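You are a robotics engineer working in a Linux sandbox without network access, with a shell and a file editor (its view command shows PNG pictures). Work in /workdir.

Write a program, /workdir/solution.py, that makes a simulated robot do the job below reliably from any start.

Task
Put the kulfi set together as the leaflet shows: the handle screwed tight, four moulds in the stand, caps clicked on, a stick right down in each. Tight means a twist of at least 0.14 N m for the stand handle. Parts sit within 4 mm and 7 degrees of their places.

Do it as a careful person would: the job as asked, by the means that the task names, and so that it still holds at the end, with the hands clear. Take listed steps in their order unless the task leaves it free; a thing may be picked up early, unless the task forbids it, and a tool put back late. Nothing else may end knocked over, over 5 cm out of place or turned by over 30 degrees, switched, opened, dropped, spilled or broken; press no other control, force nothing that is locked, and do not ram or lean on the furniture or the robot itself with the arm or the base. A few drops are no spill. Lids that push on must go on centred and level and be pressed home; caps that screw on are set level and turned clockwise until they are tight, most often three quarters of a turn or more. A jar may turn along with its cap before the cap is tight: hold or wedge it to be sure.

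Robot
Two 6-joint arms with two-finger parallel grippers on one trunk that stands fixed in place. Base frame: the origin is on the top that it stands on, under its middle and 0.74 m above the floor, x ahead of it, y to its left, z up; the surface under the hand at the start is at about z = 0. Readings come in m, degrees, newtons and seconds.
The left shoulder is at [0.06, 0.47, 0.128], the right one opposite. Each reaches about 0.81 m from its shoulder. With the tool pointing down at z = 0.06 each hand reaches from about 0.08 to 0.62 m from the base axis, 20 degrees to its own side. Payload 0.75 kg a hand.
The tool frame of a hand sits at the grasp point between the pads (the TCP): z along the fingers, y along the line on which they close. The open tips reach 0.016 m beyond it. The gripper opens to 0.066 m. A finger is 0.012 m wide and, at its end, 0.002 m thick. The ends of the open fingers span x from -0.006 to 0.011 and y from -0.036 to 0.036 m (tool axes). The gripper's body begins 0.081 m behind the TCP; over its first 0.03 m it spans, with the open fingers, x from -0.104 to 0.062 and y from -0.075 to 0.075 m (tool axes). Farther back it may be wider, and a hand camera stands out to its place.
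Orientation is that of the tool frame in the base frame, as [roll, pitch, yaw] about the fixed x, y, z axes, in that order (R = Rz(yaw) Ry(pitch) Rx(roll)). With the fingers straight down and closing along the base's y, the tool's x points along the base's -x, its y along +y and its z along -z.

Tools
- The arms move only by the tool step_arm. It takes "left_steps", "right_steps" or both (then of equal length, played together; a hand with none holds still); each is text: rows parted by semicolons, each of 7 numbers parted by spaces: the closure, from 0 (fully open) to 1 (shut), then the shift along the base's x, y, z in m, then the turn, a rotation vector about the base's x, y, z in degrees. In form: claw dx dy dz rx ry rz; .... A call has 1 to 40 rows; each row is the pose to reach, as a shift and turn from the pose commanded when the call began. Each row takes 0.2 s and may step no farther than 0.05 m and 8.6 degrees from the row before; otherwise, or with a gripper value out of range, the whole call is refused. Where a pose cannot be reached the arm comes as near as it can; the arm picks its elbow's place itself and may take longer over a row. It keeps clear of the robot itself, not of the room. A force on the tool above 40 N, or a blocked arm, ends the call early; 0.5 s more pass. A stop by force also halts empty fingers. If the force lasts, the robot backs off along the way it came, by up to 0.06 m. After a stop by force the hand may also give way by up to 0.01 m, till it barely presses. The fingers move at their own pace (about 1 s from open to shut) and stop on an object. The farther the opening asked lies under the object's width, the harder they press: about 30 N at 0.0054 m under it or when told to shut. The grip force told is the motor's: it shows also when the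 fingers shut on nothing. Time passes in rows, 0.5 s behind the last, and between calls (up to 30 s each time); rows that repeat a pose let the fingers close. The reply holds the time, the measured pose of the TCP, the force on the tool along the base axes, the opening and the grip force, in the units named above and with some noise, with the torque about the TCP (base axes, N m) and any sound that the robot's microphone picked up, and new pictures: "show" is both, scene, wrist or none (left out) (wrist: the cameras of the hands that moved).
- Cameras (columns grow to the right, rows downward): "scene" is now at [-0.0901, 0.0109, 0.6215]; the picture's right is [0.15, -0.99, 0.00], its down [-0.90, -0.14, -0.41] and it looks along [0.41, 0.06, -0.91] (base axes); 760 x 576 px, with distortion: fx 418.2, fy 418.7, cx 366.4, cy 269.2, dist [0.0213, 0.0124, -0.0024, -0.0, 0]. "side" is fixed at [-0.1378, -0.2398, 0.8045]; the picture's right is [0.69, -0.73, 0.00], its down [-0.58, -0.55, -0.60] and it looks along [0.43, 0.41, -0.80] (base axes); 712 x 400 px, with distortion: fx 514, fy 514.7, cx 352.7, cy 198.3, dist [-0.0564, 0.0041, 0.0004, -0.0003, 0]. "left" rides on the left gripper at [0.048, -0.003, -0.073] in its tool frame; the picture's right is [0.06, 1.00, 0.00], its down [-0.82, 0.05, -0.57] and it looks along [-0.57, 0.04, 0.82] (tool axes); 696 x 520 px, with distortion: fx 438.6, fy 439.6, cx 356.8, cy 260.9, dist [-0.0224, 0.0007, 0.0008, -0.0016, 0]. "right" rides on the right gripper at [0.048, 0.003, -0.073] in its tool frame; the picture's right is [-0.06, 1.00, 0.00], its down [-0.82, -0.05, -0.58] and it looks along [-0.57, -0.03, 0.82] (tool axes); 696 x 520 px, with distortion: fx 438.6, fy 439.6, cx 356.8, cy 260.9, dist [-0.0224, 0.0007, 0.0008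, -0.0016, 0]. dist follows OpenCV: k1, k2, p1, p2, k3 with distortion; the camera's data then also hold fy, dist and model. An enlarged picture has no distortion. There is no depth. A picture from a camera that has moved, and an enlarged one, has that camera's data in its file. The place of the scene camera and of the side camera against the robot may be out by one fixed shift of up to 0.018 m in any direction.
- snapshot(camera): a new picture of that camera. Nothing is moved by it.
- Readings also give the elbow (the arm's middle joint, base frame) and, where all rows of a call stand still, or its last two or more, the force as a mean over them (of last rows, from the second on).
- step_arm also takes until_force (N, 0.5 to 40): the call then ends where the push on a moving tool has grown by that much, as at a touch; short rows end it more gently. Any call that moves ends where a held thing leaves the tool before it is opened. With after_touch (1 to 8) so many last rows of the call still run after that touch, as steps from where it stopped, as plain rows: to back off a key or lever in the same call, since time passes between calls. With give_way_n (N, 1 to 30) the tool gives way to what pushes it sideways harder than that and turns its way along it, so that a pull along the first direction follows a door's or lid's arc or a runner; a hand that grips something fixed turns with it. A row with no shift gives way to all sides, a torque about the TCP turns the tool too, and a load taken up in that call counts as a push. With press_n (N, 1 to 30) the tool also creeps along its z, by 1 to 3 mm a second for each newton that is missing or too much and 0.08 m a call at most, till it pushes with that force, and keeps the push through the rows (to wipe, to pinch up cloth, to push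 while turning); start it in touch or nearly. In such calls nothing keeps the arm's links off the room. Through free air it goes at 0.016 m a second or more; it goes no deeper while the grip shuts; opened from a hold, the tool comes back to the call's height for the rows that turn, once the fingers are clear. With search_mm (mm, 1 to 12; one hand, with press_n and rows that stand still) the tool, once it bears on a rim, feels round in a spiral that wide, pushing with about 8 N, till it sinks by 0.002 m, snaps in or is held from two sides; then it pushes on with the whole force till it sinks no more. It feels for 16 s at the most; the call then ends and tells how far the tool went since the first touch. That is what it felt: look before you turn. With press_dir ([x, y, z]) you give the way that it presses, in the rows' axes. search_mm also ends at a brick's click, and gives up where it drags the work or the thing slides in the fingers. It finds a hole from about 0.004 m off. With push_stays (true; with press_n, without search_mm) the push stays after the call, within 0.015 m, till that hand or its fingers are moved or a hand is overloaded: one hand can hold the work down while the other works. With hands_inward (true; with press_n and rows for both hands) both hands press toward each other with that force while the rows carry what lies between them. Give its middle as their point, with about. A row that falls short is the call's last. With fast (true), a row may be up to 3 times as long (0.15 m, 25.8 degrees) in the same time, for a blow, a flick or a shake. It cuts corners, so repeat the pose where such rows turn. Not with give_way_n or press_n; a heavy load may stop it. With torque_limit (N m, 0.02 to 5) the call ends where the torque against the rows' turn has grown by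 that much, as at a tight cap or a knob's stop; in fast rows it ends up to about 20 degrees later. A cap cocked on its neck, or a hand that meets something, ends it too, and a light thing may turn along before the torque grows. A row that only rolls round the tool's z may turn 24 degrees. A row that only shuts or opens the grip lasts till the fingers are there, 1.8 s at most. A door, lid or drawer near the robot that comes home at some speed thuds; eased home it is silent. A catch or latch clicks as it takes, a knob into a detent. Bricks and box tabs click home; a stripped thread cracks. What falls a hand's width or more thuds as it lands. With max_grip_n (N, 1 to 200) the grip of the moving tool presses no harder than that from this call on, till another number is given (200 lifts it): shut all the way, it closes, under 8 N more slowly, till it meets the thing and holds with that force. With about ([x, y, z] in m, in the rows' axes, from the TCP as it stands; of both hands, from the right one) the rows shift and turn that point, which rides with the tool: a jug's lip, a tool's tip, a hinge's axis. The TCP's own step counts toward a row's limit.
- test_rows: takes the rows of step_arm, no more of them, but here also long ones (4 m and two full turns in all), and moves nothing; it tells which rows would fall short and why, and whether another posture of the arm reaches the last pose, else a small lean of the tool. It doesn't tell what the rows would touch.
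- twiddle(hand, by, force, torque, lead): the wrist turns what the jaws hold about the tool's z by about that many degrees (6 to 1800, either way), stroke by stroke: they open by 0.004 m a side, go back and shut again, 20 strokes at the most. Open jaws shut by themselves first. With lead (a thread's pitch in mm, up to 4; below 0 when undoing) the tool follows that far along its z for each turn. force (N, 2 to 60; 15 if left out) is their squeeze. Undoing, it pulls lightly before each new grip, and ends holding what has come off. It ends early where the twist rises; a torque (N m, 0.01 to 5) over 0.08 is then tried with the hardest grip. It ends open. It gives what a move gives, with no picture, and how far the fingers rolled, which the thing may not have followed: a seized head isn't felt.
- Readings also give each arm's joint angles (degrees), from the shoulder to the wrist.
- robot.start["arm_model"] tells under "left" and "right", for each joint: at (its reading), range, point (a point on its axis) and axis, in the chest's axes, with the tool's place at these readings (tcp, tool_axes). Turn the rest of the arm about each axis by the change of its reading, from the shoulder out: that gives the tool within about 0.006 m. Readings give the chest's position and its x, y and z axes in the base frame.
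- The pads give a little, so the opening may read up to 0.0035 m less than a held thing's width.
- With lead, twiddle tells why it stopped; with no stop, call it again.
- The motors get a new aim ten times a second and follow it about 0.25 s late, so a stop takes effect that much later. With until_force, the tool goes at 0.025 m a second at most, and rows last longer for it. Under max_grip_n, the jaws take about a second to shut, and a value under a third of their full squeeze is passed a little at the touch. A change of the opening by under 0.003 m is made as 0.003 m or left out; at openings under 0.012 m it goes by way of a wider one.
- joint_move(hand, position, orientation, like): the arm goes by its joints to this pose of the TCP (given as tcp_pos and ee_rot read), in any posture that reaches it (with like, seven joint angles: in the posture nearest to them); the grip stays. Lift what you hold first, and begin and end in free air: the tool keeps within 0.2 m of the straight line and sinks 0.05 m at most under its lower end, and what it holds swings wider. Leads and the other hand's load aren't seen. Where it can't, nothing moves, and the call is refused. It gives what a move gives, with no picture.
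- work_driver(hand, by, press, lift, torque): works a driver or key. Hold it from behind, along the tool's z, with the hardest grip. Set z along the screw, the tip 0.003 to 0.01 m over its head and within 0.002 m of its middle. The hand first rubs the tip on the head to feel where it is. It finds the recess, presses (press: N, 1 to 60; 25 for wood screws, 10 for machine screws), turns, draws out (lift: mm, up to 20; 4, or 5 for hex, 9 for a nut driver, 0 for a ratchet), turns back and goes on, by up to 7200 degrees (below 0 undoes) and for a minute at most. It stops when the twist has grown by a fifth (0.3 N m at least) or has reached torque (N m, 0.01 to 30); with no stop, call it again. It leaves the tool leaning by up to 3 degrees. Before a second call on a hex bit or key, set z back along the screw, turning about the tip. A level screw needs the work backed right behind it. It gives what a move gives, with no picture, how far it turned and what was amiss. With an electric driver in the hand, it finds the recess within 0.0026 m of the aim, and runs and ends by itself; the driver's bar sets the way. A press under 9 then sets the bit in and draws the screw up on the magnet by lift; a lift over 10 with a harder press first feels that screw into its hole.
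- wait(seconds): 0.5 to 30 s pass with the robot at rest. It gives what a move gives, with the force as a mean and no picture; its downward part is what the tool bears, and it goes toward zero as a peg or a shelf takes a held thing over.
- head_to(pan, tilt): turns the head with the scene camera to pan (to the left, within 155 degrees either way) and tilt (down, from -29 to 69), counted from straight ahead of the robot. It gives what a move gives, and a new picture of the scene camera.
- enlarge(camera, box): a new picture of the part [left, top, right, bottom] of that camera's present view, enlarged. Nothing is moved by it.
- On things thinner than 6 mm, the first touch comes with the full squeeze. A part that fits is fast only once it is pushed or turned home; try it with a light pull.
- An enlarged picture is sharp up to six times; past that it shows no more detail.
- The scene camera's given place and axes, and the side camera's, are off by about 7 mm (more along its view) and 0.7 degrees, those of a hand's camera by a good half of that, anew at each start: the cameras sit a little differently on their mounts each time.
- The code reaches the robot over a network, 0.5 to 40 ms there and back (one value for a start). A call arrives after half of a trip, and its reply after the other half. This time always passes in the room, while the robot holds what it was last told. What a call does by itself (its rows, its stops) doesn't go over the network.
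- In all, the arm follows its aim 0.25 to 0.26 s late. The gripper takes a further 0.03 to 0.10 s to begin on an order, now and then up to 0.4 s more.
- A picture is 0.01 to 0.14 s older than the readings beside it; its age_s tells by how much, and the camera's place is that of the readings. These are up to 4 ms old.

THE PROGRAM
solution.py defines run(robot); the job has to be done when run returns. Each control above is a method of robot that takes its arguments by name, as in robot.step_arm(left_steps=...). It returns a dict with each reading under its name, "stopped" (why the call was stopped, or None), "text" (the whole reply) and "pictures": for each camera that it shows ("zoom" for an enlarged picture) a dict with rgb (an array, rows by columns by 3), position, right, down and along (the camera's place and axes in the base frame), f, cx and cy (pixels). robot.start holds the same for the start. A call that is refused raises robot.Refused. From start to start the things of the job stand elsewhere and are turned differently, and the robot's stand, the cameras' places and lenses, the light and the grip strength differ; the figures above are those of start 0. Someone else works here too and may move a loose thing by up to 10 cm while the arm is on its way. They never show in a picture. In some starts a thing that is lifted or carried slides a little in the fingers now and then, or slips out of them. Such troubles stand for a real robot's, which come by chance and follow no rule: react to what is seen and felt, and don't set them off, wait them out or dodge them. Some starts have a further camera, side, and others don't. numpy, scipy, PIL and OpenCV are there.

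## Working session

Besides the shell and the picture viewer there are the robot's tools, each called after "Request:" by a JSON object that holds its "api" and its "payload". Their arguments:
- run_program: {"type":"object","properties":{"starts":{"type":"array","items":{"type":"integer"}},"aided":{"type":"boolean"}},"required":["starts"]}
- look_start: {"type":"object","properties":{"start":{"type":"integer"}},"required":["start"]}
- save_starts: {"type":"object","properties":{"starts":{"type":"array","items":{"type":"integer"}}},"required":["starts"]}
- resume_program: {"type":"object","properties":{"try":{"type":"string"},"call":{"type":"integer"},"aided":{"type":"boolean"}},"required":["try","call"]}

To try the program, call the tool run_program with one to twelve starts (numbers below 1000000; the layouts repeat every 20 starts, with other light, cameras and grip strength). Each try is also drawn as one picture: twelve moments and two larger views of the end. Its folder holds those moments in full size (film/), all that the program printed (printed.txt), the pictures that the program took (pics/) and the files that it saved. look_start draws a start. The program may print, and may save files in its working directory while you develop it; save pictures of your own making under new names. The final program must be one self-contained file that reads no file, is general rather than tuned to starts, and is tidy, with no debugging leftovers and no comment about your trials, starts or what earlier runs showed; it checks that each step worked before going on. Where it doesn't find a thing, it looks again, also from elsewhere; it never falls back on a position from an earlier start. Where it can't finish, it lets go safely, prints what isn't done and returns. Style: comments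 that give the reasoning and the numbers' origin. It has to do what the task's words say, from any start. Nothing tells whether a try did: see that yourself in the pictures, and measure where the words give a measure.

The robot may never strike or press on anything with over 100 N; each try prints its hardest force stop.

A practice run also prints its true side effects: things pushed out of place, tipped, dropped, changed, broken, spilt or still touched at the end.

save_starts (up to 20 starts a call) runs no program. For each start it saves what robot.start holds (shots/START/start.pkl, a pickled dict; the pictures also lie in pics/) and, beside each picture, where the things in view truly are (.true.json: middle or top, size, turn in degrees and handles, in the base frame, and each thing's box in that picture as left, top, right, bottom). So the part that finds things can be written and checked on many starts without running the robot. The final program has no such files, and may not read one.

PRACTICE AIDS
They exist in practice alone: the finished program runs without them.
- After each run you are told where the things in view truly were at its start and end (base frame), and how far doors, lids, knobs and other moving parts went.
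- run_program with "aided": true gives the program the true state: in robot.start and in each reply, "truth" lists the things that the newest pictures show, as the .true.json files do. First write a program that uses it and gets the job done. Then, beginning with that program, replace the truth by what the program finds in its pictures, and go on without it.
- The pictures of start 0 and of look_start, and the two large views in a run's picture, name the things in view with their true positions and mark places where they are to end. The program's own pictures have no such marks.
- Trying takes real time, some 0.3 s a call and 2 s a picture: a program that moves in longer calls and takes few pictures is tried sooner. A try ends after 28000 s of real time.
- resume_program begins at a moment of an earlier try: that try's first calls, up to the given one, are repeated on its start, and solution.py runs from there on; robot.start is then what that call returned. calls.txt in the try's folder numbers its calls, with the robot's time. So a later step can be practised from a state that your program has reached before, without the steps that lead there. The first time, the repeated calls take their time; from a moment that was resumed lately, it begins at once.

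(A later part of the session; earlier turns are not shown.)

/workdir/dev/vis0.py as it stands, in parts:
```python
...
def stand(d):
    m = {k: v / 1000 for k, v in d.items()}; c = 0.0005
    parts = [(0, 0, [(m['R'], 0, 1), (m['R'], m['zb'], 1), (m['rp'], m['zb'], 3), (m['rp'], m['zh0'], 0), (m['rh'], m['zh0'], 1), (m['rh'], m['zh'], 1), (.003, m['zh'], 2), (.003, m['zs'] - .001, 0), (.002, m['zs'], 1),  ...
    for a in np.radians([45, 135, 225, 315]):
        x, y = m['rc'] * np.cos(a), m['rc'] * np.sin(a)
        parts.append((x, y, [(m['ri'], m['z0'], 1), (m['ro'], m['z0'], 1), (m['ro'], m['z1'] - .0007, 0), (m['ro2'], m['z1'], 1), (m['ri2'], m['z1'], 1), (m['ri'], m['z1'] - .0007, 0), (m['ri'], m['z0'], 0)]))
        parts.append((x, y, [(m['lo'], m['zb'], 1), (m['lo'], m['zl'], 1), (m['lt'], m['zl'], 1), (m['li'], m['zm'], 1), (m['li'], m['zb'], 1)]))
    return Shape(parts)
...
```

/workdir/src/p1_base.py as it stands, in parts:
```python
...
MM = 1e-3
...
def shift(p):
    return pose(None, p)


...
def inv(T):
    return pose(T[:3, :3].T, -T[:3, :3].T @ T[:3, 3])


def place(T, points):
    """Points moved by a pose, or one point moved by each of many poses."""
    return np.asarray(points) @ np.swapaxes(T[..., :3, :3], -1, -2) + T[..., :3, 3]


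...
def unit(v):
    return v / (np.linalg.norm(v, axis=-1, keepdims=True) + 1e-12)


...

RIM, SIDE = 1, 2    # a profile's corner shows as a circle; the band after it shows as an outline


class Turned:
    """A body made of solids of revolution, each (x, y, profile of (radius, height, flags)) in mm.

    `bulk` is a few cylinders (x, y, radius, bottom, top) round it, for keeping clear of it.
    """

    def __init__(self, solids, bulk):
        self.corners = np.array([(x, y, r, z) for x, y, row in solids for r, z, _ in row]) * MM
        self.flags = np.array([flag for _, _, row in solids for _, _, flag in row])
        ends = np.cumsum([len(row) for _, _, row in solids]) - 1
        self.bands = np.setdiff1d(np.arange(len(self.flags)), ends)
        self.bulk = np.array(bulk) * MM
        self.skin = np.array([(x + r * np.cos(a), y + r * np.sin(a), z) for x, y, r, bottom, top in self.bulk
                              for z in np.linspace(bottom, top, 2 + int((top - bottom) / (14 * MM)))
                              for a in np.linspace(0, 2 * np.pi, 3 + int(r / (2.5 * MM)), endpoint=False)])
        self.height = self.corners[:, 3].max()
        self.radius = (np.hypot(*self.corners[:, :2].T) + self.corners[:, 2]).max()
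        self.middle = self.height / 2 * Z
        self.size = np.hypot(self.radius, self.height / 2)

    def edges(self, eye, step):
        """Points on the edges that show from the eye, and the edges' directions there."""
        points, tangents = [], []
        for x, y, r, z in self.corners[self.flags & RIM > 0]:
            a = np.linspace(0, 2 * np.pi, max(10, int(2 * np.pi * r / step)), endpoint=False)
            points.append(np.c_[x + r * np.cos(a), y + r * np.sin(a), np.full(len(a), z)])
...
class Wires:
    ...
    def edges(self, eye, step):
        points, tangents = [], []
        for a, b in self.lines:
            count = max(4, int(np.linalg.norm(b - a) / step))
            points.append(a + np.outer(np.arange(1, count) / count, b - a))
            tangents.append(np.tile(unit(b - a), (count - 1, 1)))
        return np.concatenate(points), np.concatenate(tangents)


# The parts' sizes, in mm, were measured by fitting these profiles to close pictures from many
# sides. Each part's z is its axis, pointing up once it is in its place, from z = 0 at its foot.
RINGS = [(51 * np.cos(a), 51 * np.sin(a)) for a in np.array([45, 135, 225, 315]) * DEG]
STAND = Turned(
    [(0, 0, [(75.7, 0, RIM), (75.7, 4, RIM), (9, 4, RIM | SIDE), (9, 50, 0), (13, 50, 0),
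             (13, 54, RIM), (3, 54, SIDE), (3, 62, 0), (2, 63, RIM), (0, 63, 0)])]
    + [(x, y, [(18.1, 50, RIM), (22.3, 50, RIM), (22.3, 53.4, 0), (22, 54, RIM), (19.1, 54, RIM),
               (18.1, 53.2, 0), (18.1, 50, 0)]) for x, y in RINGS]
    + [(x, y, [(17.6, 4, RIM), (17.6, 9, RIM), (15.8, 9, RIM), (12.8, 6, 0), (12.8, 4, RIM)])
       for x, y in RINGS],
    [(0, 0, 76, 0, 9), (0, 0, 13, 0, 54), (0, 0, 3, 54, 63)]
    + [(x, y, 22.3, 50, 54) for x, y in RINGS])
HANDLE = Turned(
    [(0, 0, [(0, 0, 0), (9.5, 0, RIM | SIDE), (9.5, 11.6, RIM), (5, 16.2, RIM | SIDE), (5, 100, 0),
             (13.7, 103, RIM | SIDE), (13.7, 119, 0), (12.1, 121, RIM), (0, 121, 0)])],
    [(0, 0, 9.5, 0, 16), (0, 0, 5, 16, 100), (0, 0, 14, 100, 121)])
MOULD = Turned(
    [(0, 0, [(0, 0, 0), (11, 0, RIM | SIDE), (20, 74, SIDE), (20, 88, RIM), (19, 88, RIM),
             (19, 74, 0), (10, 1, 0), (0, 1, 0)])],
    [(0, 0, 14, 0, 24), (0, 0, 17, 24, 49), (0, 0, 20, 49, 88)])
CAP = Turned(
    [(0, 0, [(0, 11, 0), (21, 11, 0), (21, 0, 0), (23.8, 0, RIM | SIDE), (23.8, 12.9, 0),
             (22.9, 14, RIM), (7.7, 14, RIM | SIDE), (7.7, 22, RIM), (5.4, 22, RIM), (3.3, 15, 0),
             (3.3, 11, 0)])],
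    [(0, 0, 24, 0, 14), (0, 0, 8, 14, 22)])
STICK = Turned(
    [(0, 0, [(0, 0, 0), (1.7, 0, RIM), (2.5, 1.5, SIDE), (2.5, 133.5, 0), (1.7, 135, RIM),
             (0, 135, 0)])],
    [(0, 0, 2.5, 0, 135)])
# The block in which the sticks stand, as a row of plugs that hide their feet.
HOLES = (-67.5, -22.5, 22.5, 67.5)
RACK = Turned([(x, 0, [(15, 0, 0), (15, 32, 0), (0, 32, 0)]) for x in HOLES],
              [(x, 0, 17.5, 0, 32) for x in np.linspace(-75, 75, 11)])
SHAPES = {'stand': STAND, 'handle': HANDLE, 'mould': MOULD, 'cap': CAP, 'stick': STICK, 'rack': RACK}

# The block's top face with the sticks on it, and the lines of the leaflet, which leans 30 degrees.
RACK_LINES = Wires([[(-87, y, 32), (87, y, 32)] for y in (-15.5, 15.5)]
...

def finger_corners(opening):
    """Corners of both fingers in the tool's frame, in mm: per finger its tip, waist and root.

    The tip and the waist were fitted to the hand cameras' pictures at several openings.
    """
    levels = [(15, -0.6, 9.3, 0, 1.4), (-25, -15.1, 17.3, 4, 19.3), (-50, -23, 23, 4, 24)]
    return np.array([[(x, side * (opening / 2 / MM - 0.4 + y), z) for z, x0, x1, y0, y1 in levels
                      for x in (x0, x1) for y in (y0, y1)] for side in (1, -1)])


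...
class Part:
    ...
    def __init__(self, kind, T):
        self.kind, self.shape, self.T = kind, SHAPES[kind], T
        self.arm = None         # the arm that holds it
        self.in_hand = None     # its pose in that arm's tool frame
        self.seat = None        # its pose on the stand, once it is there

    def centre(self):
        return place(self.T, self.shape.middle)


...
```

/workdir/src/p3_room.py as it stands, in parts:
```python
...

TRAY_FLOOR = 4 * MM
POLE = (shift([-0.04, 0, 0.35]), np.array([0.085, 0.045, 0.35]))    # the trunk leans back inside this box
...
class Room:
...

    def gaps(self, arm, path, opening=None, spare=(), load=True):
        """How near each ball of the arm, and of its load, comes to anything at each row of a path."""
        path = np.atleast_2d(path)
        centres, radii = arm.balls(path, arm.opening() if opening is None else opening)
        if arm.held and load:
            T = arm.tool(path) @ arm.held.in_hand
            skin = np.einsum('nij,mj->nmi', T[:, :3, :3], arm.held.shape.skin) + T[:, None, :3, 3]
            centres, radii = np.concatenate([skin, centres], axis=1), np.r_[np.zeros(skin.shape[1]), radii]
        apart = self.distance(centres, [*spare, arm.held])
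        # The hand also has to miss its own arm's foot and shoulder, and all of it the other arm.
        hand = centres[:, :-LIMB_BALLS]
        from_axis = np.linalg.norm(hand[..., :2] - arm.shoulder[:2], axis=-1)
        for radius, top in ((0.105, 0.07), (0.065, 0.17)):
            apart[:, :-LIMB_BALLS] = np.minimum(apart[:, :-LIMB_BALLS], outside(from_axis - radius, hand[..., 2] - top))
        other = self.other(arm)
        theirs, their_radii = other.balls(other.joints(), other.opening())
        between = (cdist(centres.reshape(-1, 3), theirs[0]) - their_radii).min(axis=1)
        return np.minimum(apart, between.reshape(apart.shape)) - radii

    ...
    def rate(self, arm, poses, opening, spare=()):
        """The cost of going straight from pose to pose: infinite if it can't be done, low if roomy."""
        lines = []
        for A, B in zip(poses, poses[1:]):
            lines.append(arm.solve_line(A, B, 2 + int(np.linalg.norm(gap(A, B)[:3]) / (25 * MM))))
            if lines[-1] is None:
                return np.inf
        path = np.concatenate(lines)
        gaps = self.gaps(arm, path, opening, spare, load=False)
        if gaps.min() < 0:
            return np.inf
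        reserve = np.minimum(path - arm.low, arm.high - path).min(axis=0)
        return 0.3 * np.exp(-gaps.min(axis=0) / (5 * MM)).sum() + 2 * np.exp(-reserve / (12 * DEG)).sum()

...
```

View /workdir/m.png

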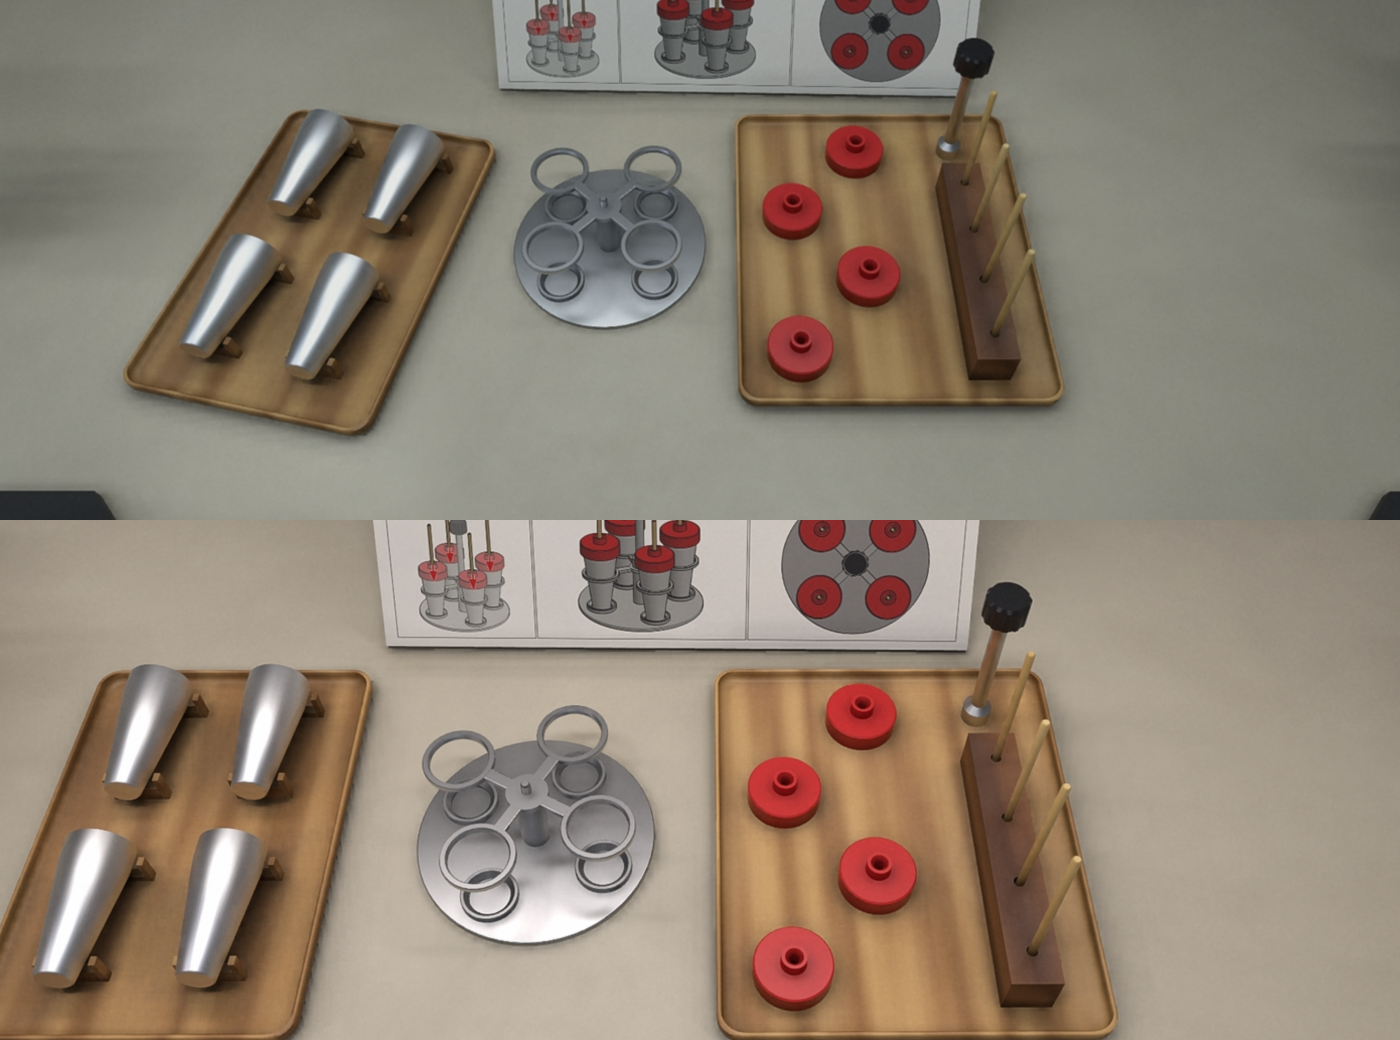

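```bash
cd /workdir && cp -r src src_v1 && python3 - <<'EOF'
s = open('src/p1_base.py').read()

s = s.replace('''RIM, SIDE = 1, 2    # a profile's corner shows as a circle; the band after it shows as an outline

''', '''RIM, SIDE = 1, 2    # a profile's corner shows as a circle; the band after it shows as an outline


def outside(*excess):
    """Distance to a box or cylinder, from how far a point lies beyond it along each of its axes."""
    excess = np.array(excess)
    return np.linalg.norm(np.maximum(excess, 0), axis=0) + np.minimum(excess.max(axis=0), 0)

''')
s = s.replace('''    def __init__(self, solids, bulk):
        self.corners''', '''    def __init__(self, solids, bulk):
        self.solids = solids
        self.corners''')
s = s.replace('''        self.radius = (np.hypot(*self.corners[:, :2].T) + self.corners[:, 2]).max()
        self.middle = self.height / 2 * Z
        self.size = np.hypot(self.radius, self.height / 2)
''', '''        self.middle = self.height / 2 * Z
        self.size = np.linalg.norm(self.skin - self.middle, axis=1).max()

    def distance(self, points):
        x, y, z = points.T[:, :, None]
        cx, cy, radius, bottom, top = self.bulk.T
        return outside(np.hypot(x - cx, y - cy) - radius, np.maximum(bottom - z, z - top)).min(axis=1)
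''')
s = s.replace('''        return np.concatenate(points), np.concatenate(tangents)


# The parts' sizes''', '''        return np.concatenate(points), np.concatenate(tangents)


class Furniture(Wires):
    """A thing that is only kept clear of: edges to find it by, and boxes (two corners, mm) round it."""

    def __init__(self, lines, boxes):
        super().__init__(lines)
        boxes = np.array(boxes) * MM
        self.low, self.high = boxes.min(axis=1), boxes.max(axis=1)
        self.skin = np.array([corner for box in boxes for corner in itertools.product(*box.T)])
        self.size = np.linalg.norm(self.skin - self.middle, axis=1).max()

    def distance(self, points):
        excess = np.maximum(self.low - points[:, None], points[:, None] - self.high)
        return outside(*np.moveaxis(excess, -1, 0)).min(axis=1)

    def hides(self, eye, points):
        """As for a turned body; a point that only just dips into a box is taken to rest on it."""
        rays = unit(points - eye)[:, None] + 1e-9
        a, b = (self.low - eye) / rays, (self.high - eye) / rays
        enter, leave = np.minimum(a, b).max(axis=2), np.maximum(a, b).min(axis=2)
        reach = np.linalg.norm(points - eye, axis=1)[:, None] - 6 * MM
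        return ((0 < enter) & (enter < leave) & (enter < reach)).any(axis=1)


def frame_lines(x, y, z, corner=0):
    """The sides of a level rectangle with these half sizes, less its rounded corners."""
    return np.array([[(-x + corner, side * y, z), (x - corner, side * y, z)] for side in (1, -1)]
                    + [[(side * x, -y + corner, z), (side * x, y - corner, z)] for side in (1, -1)], float)


def tray_boxes(x, y):
    """A tray's floor, 4 mm thick, and its rim, 5 mm wide and 12 mm high."""
    return ([[(-x, -y, 0), (x, y, 4)]] + [[(-x, side * y, 0), (x, side * (y - 5), 12)] for side in (1, -1)]
            + [[(side * x, -y, 0), (side * (x - 5), y, 12)] for side in (1, -1)])


# The parts' sizes''')
a = s.index('# The block in which the sticks stand'); b = s.index('def finger_corners')
s = s[:a] + '''# One tray carries a block with four holes for the sticks, the other a pair of cradles for each mould.
HOLES = [(x, -65) for x in (-95, -50, -5, 40)]
CRADLES = [(x, y) for x in (-64, 64) for y in (-40, 40)]
CAP_TRAY = Furniture([*frame_lines(135, 115, 11, 12), *frame_lines(87.5, 15.5, 36) + (-27.5, -65, 0)],
                     tray_boxes(135, 115) + [[(-115, -80.5, 0), (60, -49.5, 36)]])
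MOULD_TRAY = Furniture(frame_lines(135, 95, 11, 12),
                       tray_boxes(135, 95) + [[(x + along - 3, y - half, 0), (x + along + 3, y + half, 26)]
                                              for x, y in CRADLES for along, half in ((-30.5, 25), (34.5, 32))])
# The leaflet is found by its outline and the lines between its drawings.
LEAFLET = Furniture([[(0, y, low), (0, y, high)] for y, low, high in (
    (-210, 0, 290), (210, 0, 290), (101, 7, 269), (0, 138, 269), (-101, 138, 269), (-50, 7, 138))]
    + [[(0, -202, z), (0, 202, z)] for z in (0, 138, 269)], [[(-2, -212, -5), (42, 212, 305)]])
SHAPES = {'leaflet': LEAFLET, 'cap tray': CAP_TRAY, 'mould tray': MOULD_TRAY,
          'stand': STAND, 'handle': HANDLE, 'mould': MOULD, 'cap': CAP, 'stick': STICK}
# Where the parts end up, in mm in the stand's frame, in the order of the leaflet's steps.
SEATS = {'handle': [(0, 0, 54)], 'mould': [(x, y, 4) for x, y in RINGS],
         'cap': [(x, y, 82) for x, y in RINGS], 'stick': [(x, y, 5) for x, y in RINGS]}


''' + s[b:]
s = s.replace('''        self.seat = None        # its pose on the stand, once it is there
''', '''        self.seat = None        # which of its kind's seats it has on the stand, once it is there
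        self.fast = False       # whether it is also screwed or clicked home, where that is needed
''')
open('src/p1_base.py', 'w').write(s)

s = open('src/p3_room.py').read()
a = s.index('TRAY_FLOOR = 4'); b = s.index('    def gaps(')
s = s[:a] + '''TRUNK = np.array([[-0.125, -0.045, 0], [0.045, 0.045, 0.7]])    # the trunk leans back inside this box
WIDE = 15 * MM                                                  # room kept on the way between places


class Room:
    def __init__(self, arms):
        self.arms = arms
        self.parts = []
        self.stand = None
        self.random = np.random.default_rng(0)

    def all(self, kind):
        return [part for part in self.parts if part.kind == kind]

    def besides(self, *parts):
        return [part for part in self.parts if part not in parts]

    def other(self, arm):
        return next(a for a in self.arms if a is not arm)

    # -- the stand and what is on it

    def seated(self):
        return [part for part in self.parts if part.seat is not None]

    def on_seat(self, kind, seat):
        return next((part for part in self.all(kind) if part.seat == seat), None)

    def free_seats(self, kind):
        """A cap needs a mould under it, and a stick a cap."""
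        under = {'cap': 'mould', 'stick': 'cap'}.get(kind)
        return [seat for seat in range(len(SEATS[kind]))
                if not self.on_seat(kind, seat) and (not under or self.on_seat(under, seat))]

    def seat_pose(self, kind, seat):
        return self.stand.T @ shift(np.array(SEATS[kind][seat]) * MM)

    def move_stand(self, T):
        move = T @ inv(self.stand.T)
        for part in [self.stand, *self.seated()]:
            part.T = move @ part.T

    def assembly(self):
        """The stand with all that is on it, as one shape."""
        pieces = [(STAND, (0, 0, 0))] + [(part.shape, SEATS[part.kind][part.seat]) for part in self.seated()]
        return Turned([(x + dx, y + dy, [(r, z + dz, flag) for r, z, flag in profile])
                       for shape, (dx, dy, dz) in pieces for x, y, profile in shape.solids],
                      np.concatenate([shape.bulk / MM + (dx, dy, 0, dz, dz) for shape, (dx, dy, dz) in pieces]))

    # -- clearance

    def floor(self, point):
        """The height of the table, or of a tray's floor, under a point."""
        return max([0] + [tray.shape.high[0, 2] for tray in self.all('cap tray') + self.all('mould tray')
                          if (np.abs(place(inv(tray.T), point))[:2] < tray.shape.high[0, :2]).all()])

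    def distance(self, points, spare=(), table=True):
        """From each point to the nearest thing on the table, or to the table."""
        nearest = outside(*np.moveaxis(np.maximum(TRUNK[0] - points, points - TRUNK[1]), -1, 0))
        if table:
            nearest = np.minimum(nearest, points[..., 2])
        for part in self.besides(*spare):
            near = np.linalg.norm(points - part.centre(), axis=-1) - part.shape.size < np.minimum(nearest, 0.07)
            if near.any() and not part.arm:
                nearest[near] = np.minimum(nearest[near], part.shape.distance(place(inv(part.T), points[near])))
        return np.minimum(nearest, 0.07)

''' + s[b:]
s = s.replace("self.distance(centres, [*spare, arm.held])", "self.distance(centres, spare)")
s = s.replace('''        if gaps.min() < 0:
            return np.inf''', '''        if gaps.min() < -0.5 * MM:
            return np.inf''')
open('src/p3_room.py', 'w').write(s)
EOF
grep -n "minimum(nearest, 0.07)" src/p3_room.py
```

```text
69:            near = np.linalg.norm(points - part.centre(), axis=-1) - part.shape.size < np.minimum(nearest, 0.07)
72:        return np.minimum(nearest, 0.07)
```

```bash
cd /workdir && ls src src_v1 dev && wc -l src/*.py && cat src/p1_base.py
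```

```text
dev:
__pycache__
a1.py
a2.py
a3.py
a4.py
a5.py
a6.py
a7.py
a8.py
b1.py
b2.py
b3.py
build.py
c1.py
c2.py
cal1.pkl
fing.pkl
g1.py
g2.py
g3.py
g4.py
harness.py
kin0.py
lib0.py
mock.py
t1.py
vis0.py

src:
p1_base.py
p2_arm.py
p3_room.py
p4_sense.py
p5_find.py
p6_cell.py
p7_hands.py

src_v1:
p1_base.py
p2_arm.py
p3_room.py
p4_sense.py
p5_find.py
p6_cell.py
p7_hands.py
  469 src/p1_base.py
  304 src/p2_arm.py
  144 src/p3_room.py
  128 src/p4_sense.py
   78 src/p5_find.py
  120 src/p6_cell.py
  103 src/p7_hands.py
 1346 total
"""Puts the kulfi set together: handle, four moulds, four caps, four sticks."""
import itertools

import cv2
import numpy as np
from scipy.optimize import least_squares
from scipy.sparse.csgraph import dijkstra
from scipy.spatial.distance import cdist
from scipy.spatial.transform import Rotation

MM = 1e-3
DEG = np.pi / 180
X, Y, Z = np.eye(3)


class Trouble(Exception):
    """A step did not work out: the scene has to be looked at afresh."""


# ---------------------------------------------------------------------------------------------
# Poses: 4 x 4 matrices; small differences between them as (shift, rotation vector), base axes
# ---------------------------------------------------------------------------------------------

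def rot(vector):
    return cv2.Rodrigues(np.asarray(vector, float))[0]


def pose(R=None, p=(0, 0, 0)):
    T = np.eye(4)
    if R is not None:
        T[:3, :3] = R
    T[:3, 3] = p
    return T


def shift(p):
    return pose(None, p)


def spin(angle):
    return pose(rot(angle * Z))


def inv(T):
    return pose(T[:3, :3].T, -T[:3, :3].T @ T[:3, 3])


def place(T, points):
    """Points moved by a pose, or one point moved by each of many poses."""
    return np.asarray(points) @ np.swapaxes(T[..., :3, :3], -1, -2) + T[..., :3, 3]


def nudge(T, step):
    return pose(rot(step[3:]) @ T[:3, :3], T[:3, 3] + step[:3])


def gap(A, B):
    """The step that nudges pose A onto pose B."""
    return np.r_[B[:3, 3] - A[:3, 3], Rotation.from_matrix(B[:3, :3] @ A[:3, :3].T).as_rotvec()]


def unit(v):
    return v / (np.linalg.norm(v, axis=-1, keepdims=True) + 1e-12)


def angle_between(a, b):
    return np.arccos(np.clip(unit(a) @ unit(b), -1, 1))


def swing(a, b):
    """The shortest rotation that takes direction a to direction b."""
    return rot(unit(np.cross(a, b)) * angle_between(a, b))


def heading_of(v):
    return np.arctan2(v[1], v[0])


def wrap(angle, period=2 * np.pi):
    return (angle + period / 2) % period - period / 2


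def hand_axes(heading, tilt):
    """Fingers down but for a lean towards the heading; they close level, the camera is behind."""
    return rot(heading * Z) @ rot(-tilt * Y) @ np.diag([-1.0, 1.0, -1.0])


def belief(across, along, tilt, twist, R=np.eye(3), pivot=np.zeros(3)):
    """Information matrix of a pose that is known to these tolerances about the z axis of R.

    The shifts are those of the pivot, a point given from the pose's origin in base axes.
    """
    at_pivot = np.eye(6)
    at_pivot[:3, 3:] = np.cross(np.eye(3), pivot).T
    axes = np.kron(np.eye(2), R.T) @ at_pivot
    return axes.T @ np.diag(np.array([across, across, along, tilt, tilt, twist]) ** -2.0) @ axes


# ---------------------------------------------------------------------------------------------
# Shapes
# ---------------------------------------------------------------------------------------------

RIM, SIDE = 1, 2    # a profile's corner shows as a circle; the band after it shows as an outline


def outside(*excess):
    """Distance to a box or cylinder, from how far a point lies beyond it along each of its axes."""
    excess = np.array(excess)
    return np.linalg.norm(np.maximum(excess, 0), axis=0) + np.minimum(excess.max(axis=0), 0)


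class Turned:
    """A body made of solids of revolution, each (x, y, profile of (radius, height, flags)) in mm.

    `bulk` is a few cylinders (x, y, radius, bottom, top) round it, for keeping clear of it.
    """

    def __init__(self, solids, bulk):
        self.solids = solids
        self.corners = np.array([(x, y, r, z) for x, y, row in solids for r, z, _ in row]) * MM
        self.flags = np.array([flag for _, _, row in solids for _, _, flag in row])
        ends = np.cumsum([len(row) for _, _, row in solids]) - 1
        self.bands = np.setdiff1d(np.arange(len(self.flags)), ends)
        self.bulk = np.array(bulk) * MM
        self.skin = np.array([(x + r * np.cos(a), y + r * np.sin(a), z) for x, y, r, bottom, top in self.bulk
                              for z in np.linspace(bottom, top, 2 + int((top - bottom) / (14 * MM)))
                              for a in np.linspace(0, 2 * np.pi, 3 + int(r / (2.5 * MM)), endpoint=False)])
        self.height = self.corners[:, 3].max()
        self.middle = self.height / 2 * Z
        self.size = np.linalg.norm(self.skin - self.middle, axis=1).max()

    def distance(self, points):
        x, y, z = points.T[:, :, None]
        cx, cy, radius, bottom, top = self.bulk.T
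        return outside(np.hypot(x - cx, y - cy) - radius, np.maximum(bottom - z, z - top)).min(axis=1)

    def edges(self, eye, step):
        """Points on the edges that show from the eye, and the edges' directions there."""
        points, tangents = [], []
        for x, y, r, z in self.corners[self.flags & RIM > 0]:
            a = np.linspace(0, 2 * np.pi, max(10, int(2 * np.pi * r / step)), endpoint=False)
            points.append(np.c_[x + r * np.cos(a), y + r * np.sin(a), np.full(len(a), z)])
            tangents.append(np.c_[-np.sin(a), np.cos(a), np.zeros(len(a))])
        for i in np.flatnonzero(self.flags & SIDE):
            (x, y, r0, z0), (_, _, r1, z1) = self.corners[i:i + 2]
            to_eye = eye[:2] - (x, y)
            cosine = (r0 + (r1 - r0) / (z1 - z0) * (eye[2] - z0)) / (np.hypot(*to_eye) + 1e-9)
            if abs(cosine) >= 1:
                continue
            count = max(2, int(abs(z1 - z0) / step))
            for a in heading_of(to_eye) + np.arccos(cosine) * np.array([1, -1]):
                out = np.array([np.cos(a), np.sin(a), 0])
                line = (r1 - r0) * out + (z1 - z0) * Z
                points.append((x, y, z0) + r0 * out + np.outer(np.arange(0.5, count) / count, line))
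                tangents.append(np.tile(unit(line), (count, 1)))
        points, tangents = np.concatenate(points), np.concatenate(tangents)
        shown = ~self.hides(eye, points)
        return points[shown], tangents[shown]

    def hides(self, eye, points):
        """Whether the ray from the eye meets one of the body's cones or flats before the point."""
        rays = unit(points - eye)
        reach = np.linalg.norm(points - eye, axis=1)[:, None] - 0.4 * MM
        dx, dy, dz = rays.T[:, :, None]
        x, y, r0, z0 = self.corners[self.bands].T
        r1, z1 = self.corners[self.bands + 1, 2:].T
        ox, oy, flat = eye[0] - x, eye[1] - y, z0 == z1
        with np.errstate(all='ignore'):
            t = (z0 - eye[2]) / dz
            r = np.hypot(ox + t * dx, oy + t * dy)
            hit = flat & ((r - r0) * (r - r1) <= 0) & (t > 0) & (t < reach)
            slope = (r1 - r0) / (z1 - z0)
            r = r0 + slope * (eye[2] - z0)
            a = dx ** 2 + dy ** 2 - (slope * dz) ** 2
            b = ox * dx + oy * dy - r * slope * dz
            root = np.sqrt(b ** 2 - a * (ox ** 2 + oy ** 2 - r ** 2))
            for t in ((-b - root) / a, (-b + root) / a):
                z = eye[2] + t * dz
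                hit |= ~flat & ((z - z0) * (z - z1) <= 0) & (t > 0) & (t < reach)
        return hit.any(axis=1)


class Wires:
    """A body known only by some straight edges, each a pair of points in mm."""

    def __init__(self, lines):
        self.lines = np.array(lines, float) * MM
        self.middle = self.lines.mean(axis=(0, 1))
        self.size = np.linalg.norm(self.lines - self.middle, axis=2).max()

    def edges(self, eye, step):
        points, tangents = [], []
        for a, b in self.lines:
            count = max(4, int(np.linalg.norm(b - a) / step))
            points.append(a + np.outer(np.arange(1, count) / count, b - a))
            tangents.append(np.tile(unit(b - a), (count - 1, 1)))
        return np.concatenate(points), np.concatenate(tangents)


class Furniture(Wires):
    """A thing that is only kept clear of: edges to find it by, and boxes (two corners, mm) round it."""

    def __init__(self, lines, boxes):
        super().__init__(lines)
        boxes = np.array(boxes) * MM
        self.low, self.high = boxes.min(axis=1), boxes.max(axis=1)
        self.skin = np.array([corner for box in boxes for corner in itertools.product(*box.T)])
        self.size = np.linalg.norm(self.skin - self.middle, axis=1).max()

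    def distance(self, points):
        excess = np.maximum(self.low - points[:, None], points[:, None] - self.high)
        return outside(*np.moveaxis(excess, -1, 0)).min(axis=1)

    def hides(self, eye, points):
        """As for a turned body; a point that only just dips into a box is taken to rest on it."""
        rays = unit(points - eye)[:, None] + 1e-9
        a, b = (self.low - eye) / rays, (self.high - eye) / rays
        enter, leave = np.minimum(a, b).max(axis=2), np.maximum(a, b).min(axis=2)
        reach = np.linalg.norm(points - eye, axis=1)[:, None] - 6 * MM
        return ((0 < enter) & (enter < leave) & (enter < reach)).any(axis=1)


def frame_lines(x, y, z, corner=0):
    """The sides of a level rectangle with these half sizes, less its rounded corners."""
    return np.array([[(-x + corner, side * y, z), (x - corner, side * y, z)] for side in (1, -1)]
                    + [[(side * x, -y + corner, z), (side * x, y - corner, z)] for side in (1, -1)], float)


def tray_boxes(x, y):
    """A tray's floor, 4 mm thick, and its rim, 5 mm wide and 12 mm high."""
    return ([[(-x, -y, 0), (x, y, 4)]] + [[(-x, side * y, 0), (x, side * (y - 5), 12)] for side in (1, -1)]
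            + [[(side * x, -y, 0), (side * (x - 5), y, 12)] for side in (1, -1)])


# The parts' sizes, in mm, were measured by fitting these profiles to close pictures from many
# sides. Each part's z is its axis, pointing up once it is in its place, from z = 0 at its foot.
RINGS = [(51 * np.cos(a), 51 * np.sin(a)) for a in np.array([45, 135, 225, 315]) * DEG]
STAND = Turned(
    [(0, 0, [(75.7, 0, RIM), (75.7, 4, RIM), (9, 4, RIM | SIDE), (9, 50, 0), (13, 50, 0),
             (13, 54, RIM), (3, 54, SIDE), (3, 62, 0), (2, 63, RIM), (0, 63, 0)])]
    + [(x, y, [(18.1, 50, RIM), (22.3, 50, RIM), (22.3, 53.4, 0), (22, 54, RIM), (19.1, 54, RIM),
               (18.1, 53.2, 0), (18.1, 50, 0)]) for x, y in RINGS]
    + [(x, y, [(17.6, 4, RIM), (17.6, 9, RIM), (15.8, 9, RIM), (12.8, 6, 0), (12.8, 4, RIM)])
       for x, y in RINGS],
    [(0, 0, 76, 0, 9), (0, 0, 13, 0, 54), (0, 0, 3, 54, 63)]
    + [(x, y, 22.3, 50, 54) for x, y in RINGS])
HANDLE = Turned(
    [(0, 0, [(0, 0, 0), (9.5, 0, RIM | SIDE), (9.5, 11.6, RIM), (5, 16.2, RIM | SIDE), (5, 100, 0),
             (13.7, 103, RIM | SIDE), (13.7, 119, 0), (12.1, 121, RIM), (0, 121, 0)])],
    [(0, 0, 9.5, 0, 16), (0, 0, 5, 16, 100), (0, 0, 14, 100, 121)])
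MOULD = Turned(
    [(0, 0, [(0, 0, 0), (11, 0, RIM | SIDE), (20, 74, SIDE), (20, 88, RIM), (19, 88, RIM),
             (19, 74, 0), (10, 1, 0), (0, 1, 0)])],
    [(0, 0, 14, 0, 24), (0, 0, 17, 24, 49), (0, 0, 20, 49, 88)])
CAP = Turned(
    [(0, 0, [(0, 11, 0), (21, 11, 0), (21, 0, 0), (23.8, 0, RIM | SIDE), (23.8, 12.9, 0),
             (22.9, 14, RIM), (7.7, 14, RIM | SIDE), (7.7, 22, RIM), (5.4, 22, RIM), (3.3, 15, 0),
             (3.3, 11, 0)])],
    [(0, 0, 24, 0, 14), (0, 0, 8, 14, 22)])
STICK = Turned(
    [(0, 0, [(0, 0, 0), (1.7, 0, RIM), (2.5, 1.5, SIDE), (2.5, 133.5, 0), (1.7, 135, RIM),
             (0, 135, 0)])],
    [(0, 0, 2.5, 0, 135)])
# One tray carries a block with four holes for the sticks, the other a pair of cradles for each mould.
HOLES = [(x, -65) for x in (-95, -50, -5, 40)]
CRADLES = [(x, y) for x in (-64, 64) for y in (-40, 40)]
CAP_TRAY = Furniture([*frame_lines(135, 115, 11, 12), *frame_lines(87.5, 15.5, 36) + (-27.5, -65, 0)],
                     tray_boxes(135, 115) + [[(-115, -80.5, 0), (60, -49.5, 36)]])
MOULD_TRAY = Furniture(frame_lines(135, 95, 11, 12),
                       tray_boxes(135, 95) + [[(x + along - 3, y - half, 0), (x + along + 3, y + half, 26)]
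                                              for x, y in CRADLES for along, half in ((-30.5, 25), (34.5, 32))])
# The leaflet is found by its outline and the lines between its drawings.
LEAFLET = Furniture([[(0, y, low), (0, y, high)] for y, low, high in (
    (-210, 0, 290), (210, 0, 290), (101, 7, 269), (0, 138, 269), (-101, 138, 269), (-50, 7, 138))]
    + [[(0, -202, z), (0, 202, z)] for z in (0, 138, 269)], [[(-2, -212, -5), (42, 212, 305)]])
SHAPES = {'leaflet': LEAFLET, 'cap tray': CAP_TRAY, 'mould tray': MOULD_TRAY,
          'stand': STAND, 'handle': HANDLE, 'mould': MOULD, 'cap': CAP, 'stick': STICK}
# Where the parts end up, in mm in the stand's frame, in the order of the leaflet's steps.
SEATS = {'handle': [(0, 0, 54)], 'mould': [(x, y, 4) for x, y in RINGS],
         'cap': [(x, y, 82) for x, y in RINGS], 'stick': [(x, y, 5) for x, y in RINGS]}


def finger_corners(opening):
    """Corners of both fingers in the tool's frame, in mm: per finger its tip, waist and root.

    The tip and the waist were fitted to the hand cameras' pictures at several openings.
    """
    levels = [(15, -0.6, 9.3, 0, 1.4), (-25, -15.1, 17.3, 4, 19.3), (-50, -23, 23, 4, 24)]
    return np.array([[(x, side * (opening / 2 / MM - 0.4 + y), z) for z, x0, x1, y0, y1 in levels
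                      for x in (x0, x1) for y in (y0, y1)] for side in (1, -1)])


def finger_edges(opening):
    """The fingers' outline as their own camera sees it."""
    return Wires([(f[a], f[b]) for f in finger_corners(opening) for a, b in [(3, 7), (0, 4), (0, 2)]])


class Part:
    """One thing of the set: where it is, and whether a hand holds it or it is in its place."""

    def __init__(self, kind, T):
        self.kind, self.shape, self.T = kind, SHAPES[kind], T
        self.arm = None         # the arm that holds it
        self.in_hand = None     # its pose in that arm's tool frame
        self.seat = None        # which of its kind's seats it has on the stand, once it is there
        self.fast = False       # whether it is also screwed or clicked home, where that is needed

    def centre(self):
        return place(self.T, self.shape.middle)


# ---------------------------------------------------------------------------------------------
# Seeing: a shape's edges are drawn into a picture and slid onto the edges found there
# ---------------------------------------------------------------------------------------------

class View:
    """A picture without its distortion, and the pose T of the camera that took it."""

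    def __init__(self, picture, T=None):
        self.f = np.array([picture['f'], picture.get('fy', picture['f'])])
        self.c = np.array([picture['cx'], picture['cy']])
        self.size = np.array(picture['rgb'].shape[1::-1])
        rgb = picture['rgb']
        if 'dist' in picture:
            K = np.array([[self.f[0], 0, self.c[0]], [0, self.f[1], self.c[1]], [0, 0, 1]])
            maps = cv2.initUndistortRectifyMap(K, np.array(picture['dist'], float), None, K,
                                               tuple(map(int, self.size)), cv2.CV_32FC1)
            rgb = cv2.remap(rgb, *maps, cv2.INTER_CUBIC, borderMode=cv2.BORDER_REPLICATE)
        self.rgb = cv2.GaussianBlur(rgb.astype(np.float32), (0, 0), 0.6)
        self.T = camera_pose(picture) if T is None else T
        self.masked = np.zeros(rgb.shape[:2], bool)     # pixels hidden by the robot itself
        self.maps = {}

    def pixels(self, points):
        local = place(inv(self.T), points)
        return local[..., :2] / np.maximum(local[..., 2:], 5 * MM) * self.f + self.c

    def rays(self, pixels):
        flat = (np.asarray(pixels) - self.c) / self.f
        return np.concatenate([flat, np.ones_like(flat[..., :1])], axis=-1) @ self.T[:3, :3].T

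    def on_level(self, pixels, height):
        rays = self.rays(pixels)
        return self.T[:3, 3] + rays * (height - self.T[2, 3]) / rays[..., 2:]

    def pixel_size(self, point):
        return np.linalg.norm(point - self.T[:3, 3]) / self.f[0]

    def inside(self, pixels, border=4):
        return ((pixels > border) & (pixels < self.size - 1 - border)).all(axis=-1)

    def silhouette(self, points, margin=0):
        """The pixels that the convex body with these corners covers."""
        hull = cv2.convexHull(np.clip(self.pixels(points), -8000, 8000).astype(np.int32))
        covered = cv2.fillConvexPoly(np.zeros(self.masked.shape, np.uint8), hull, 1)
        return cv2.polylines(covered, [hull], True, 1, 2 * margin + 1) > 0

    def outline(self, shape, T, others=(), spacing=4):
        """The shape's edge points that this picture shows, their pixels and the edges' normals."""
        eye = self.T[:3, 3]
        step = spacing * self.pixel_size(place(T, shape.middle))
        points, tangents = shape.edges(place(inv(T), eye), step)
        points, tangents = place(T, points), tangents @ T[:3, :3].T
        pixels = self.pixels(points)
        keep = self.inside(pixels)
        keep[keep] = ~self.masked[pixels[keep, 1].astype(int), pixels[keep, 0].astype(int)]
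        rays = unit(points - eye)
        for part in others:
            near = keep & (np.linalg.norm(np.cross(rays, part.centre() - eye), axis=1) < part.shape.size)
            if near.any():
                local = inv(part.T)
                keep[near] = ~part.shape.hides(place(local, eye), place(local, points[near]))
        along = unit(self.pixels(points[keep] + 0.1 * MM * tangents[keep]) - pixels[keep])
        return points[keep], pixels[keep], along[:, ::-1] * (1, -1)

    def match(self, pixels, normals, blur):
        """How far along each normal the picture's edge lies, and how sure that is (0 to 1).

        All edges within a few `blur` pixels get a vote, so none has to be chosen too early.
        """
        reach = max(3, 2.5 * blur) + 2
        offsets = np.arange(-reach, reach + 0.1, 0.5)
        profile = 0
        for aside in (-1.5, 0, 1.5):
            at = (pixels + aside * normals[:, ::-1] * (1, -1))[:, None] + offsets[:, None] * normals[:, None]
            profile += cv2.remap(self.rgb, at.astype(np.float32), None, cv2.INTER_LINEAR,
                                 borderMode=cv2.BORDER_REPLICATE) / 3
        slope = np.linalg.norm(profile[:, 2:] - profile[:, :-2], axis=2)
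        a, b, c = slope[:, :-2], slope[:, 1:-1], slope[:, 2:]
        peak = (b > a) & (b >= c)
        where = offsets[2:-2] + 0.25 * peak * (a - c) / np.minimum(a - 2 * b + c, -1e-6)
        # A slope of 8 grey levels a pixel counts half: the grain stays well under that.
        votes = peak * b ** 2 / (b ** 2 + 8 ** 2) * np.exp(-0.5 * (where / blur) ** 2)
        total = votes.sum(axis=1)
        return (votes * where).sum(axis=1) / (total + 1e-9), total / (total + 0.2)

    def edge_maps(self, shrink):
        """For eight directions, how much edge of that direction each pixel has over its surround."""
        if shrink not in self.maps:
            small = cv2.resize(self.rgb, None, fx=1 / shrink, fy=1 / shrink, interpolation=cv2.INTER_AREA)
            gx, gy = (cv2.Sobel(small, cv2.CV_32F, *order, scale=0.25) for order in ((1, 0), (0, 1)))
            xx, xy, yy = (gx * gx).sum(axis=2), (gx * gy).sum(axis=2), (gy * gy).sum(axis=2)
            self.maps[shrink] = []
            for a in np.arange(8) * np.pi / 8:
                share = np.cos(a) ** 2 * xx + np.sin(2 * a) * xy + np.sin(a) ** 2 * yy
                edge = (share / (xx + yy + 1e-6)) ** 4 * (xx + yy) / (xx + yy + 15 ** 2)
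                edge = cv2.GaussianBlur(edge.astype(np.float32), (0, 0), 1)
                self.maps[shrink].append(edge - cv2.GaussianBlur(edge, (0, 0), 6))
        return self.maps[shrink]


def camera_pose(picture):
    axes = np.array([picture['right'], picture['down'], picture['along']], float).T
    return pose(Rotation.from_matrix(axes).as_matrix(), picture['position'])


def search(view, shape, guesses, reach, others=(), level=True, shrink=2):
    """Slides each guessed pose up to `reach` pixels over the picture; (merit, pose), best first.

    A slid pose keeps its height if `level`, else it swings round the camera.
    """
    k = int(reach / shrink) + 1
    maps = [np.pad(edge, k + 1) for edge in view.edge_maps(shrink)]
    found = []
    for T in guesses:
        _, pixels, normals = view.outline(shape, T, others, spacing=4 * shrink)
        if len(pixels) < 10:
            continue
        directions = np.round(np.arctan2(normals[:, 1], normals[:, 0]) * 8 / np.pi).astype(int) % 8
        total = np.zeros((2 * k + 1, 2 * k + 1), np.float32)
        for (u, v), d in zip(np.round((pixels + 0.5) / shrink + 0.5).astype(int), directions):
            total += maps[d][v:v + 2 * k + 1, u:u + 2 * k + 1]
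        slide = (np.array(np.unravel_index(total.argmax(), total.shape)[::-1]) - k) * shrink
        middle, eye = place(T, shape.middle), view.T[:3, 3]
        pixel = view.pixels(middle) + slide
        if level:
            move = shift(view.on_level(pixel, middle[2]) - middle)
        else:
            move = shift(eye) @ pose(swing(middle - eye, view.rays(pixel))) @ shift(-eye)
        found.append((total.max() / len(pixels), move @ T))
    return sorted(found, key=lambda item: -item[0])


def fit(views, shape, T, trust, expected=None, others=(), blurs=(4, 3, 2, 1.5, 1, 1)):
    """Pulls pose T onto the pictures' edges; returns it and the share of its edges that was found.

    `trust` is the information matrix that holds it to the expected pose (T itself if not given).
    """
    expected = T if expected is None else expected
    share = 0
    for blur in np.repeat(blurs, 2):
        H, g, weights = trust.copy(), trust @ gap(T, expected), []
        for view in views:
            points, pixels, normals = view.outline(shape, T, others)
            if len(points) < 5:
                continue
            miss, weight = view.match(pixels, normals, blur)
            local = place(inv(view.T), points)
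            slant = -(normals * local[:, :2]).sum(axis=1) / local[:, 2]
            push = view.f[0] / local[:, 2:] * np.c_[normals, slant] @ view.T[:3, :3].T
            J = np.c_[push, np.cross(points - T[:3, 3], push)]
            weights.append(weight)
            weight = weight / (2 * blur) ** 2       # neighbouring points err together
            H += J.T @ (J * weight[:, None])
            g += J.T @ (weight * miss)
        if sum(map(len, weights)) < 15:
            return T, 0.0
        T, share = nudge(T, np.linalg.solve(H, g)), np.concatenate(weights).mean()
    return T, share
```

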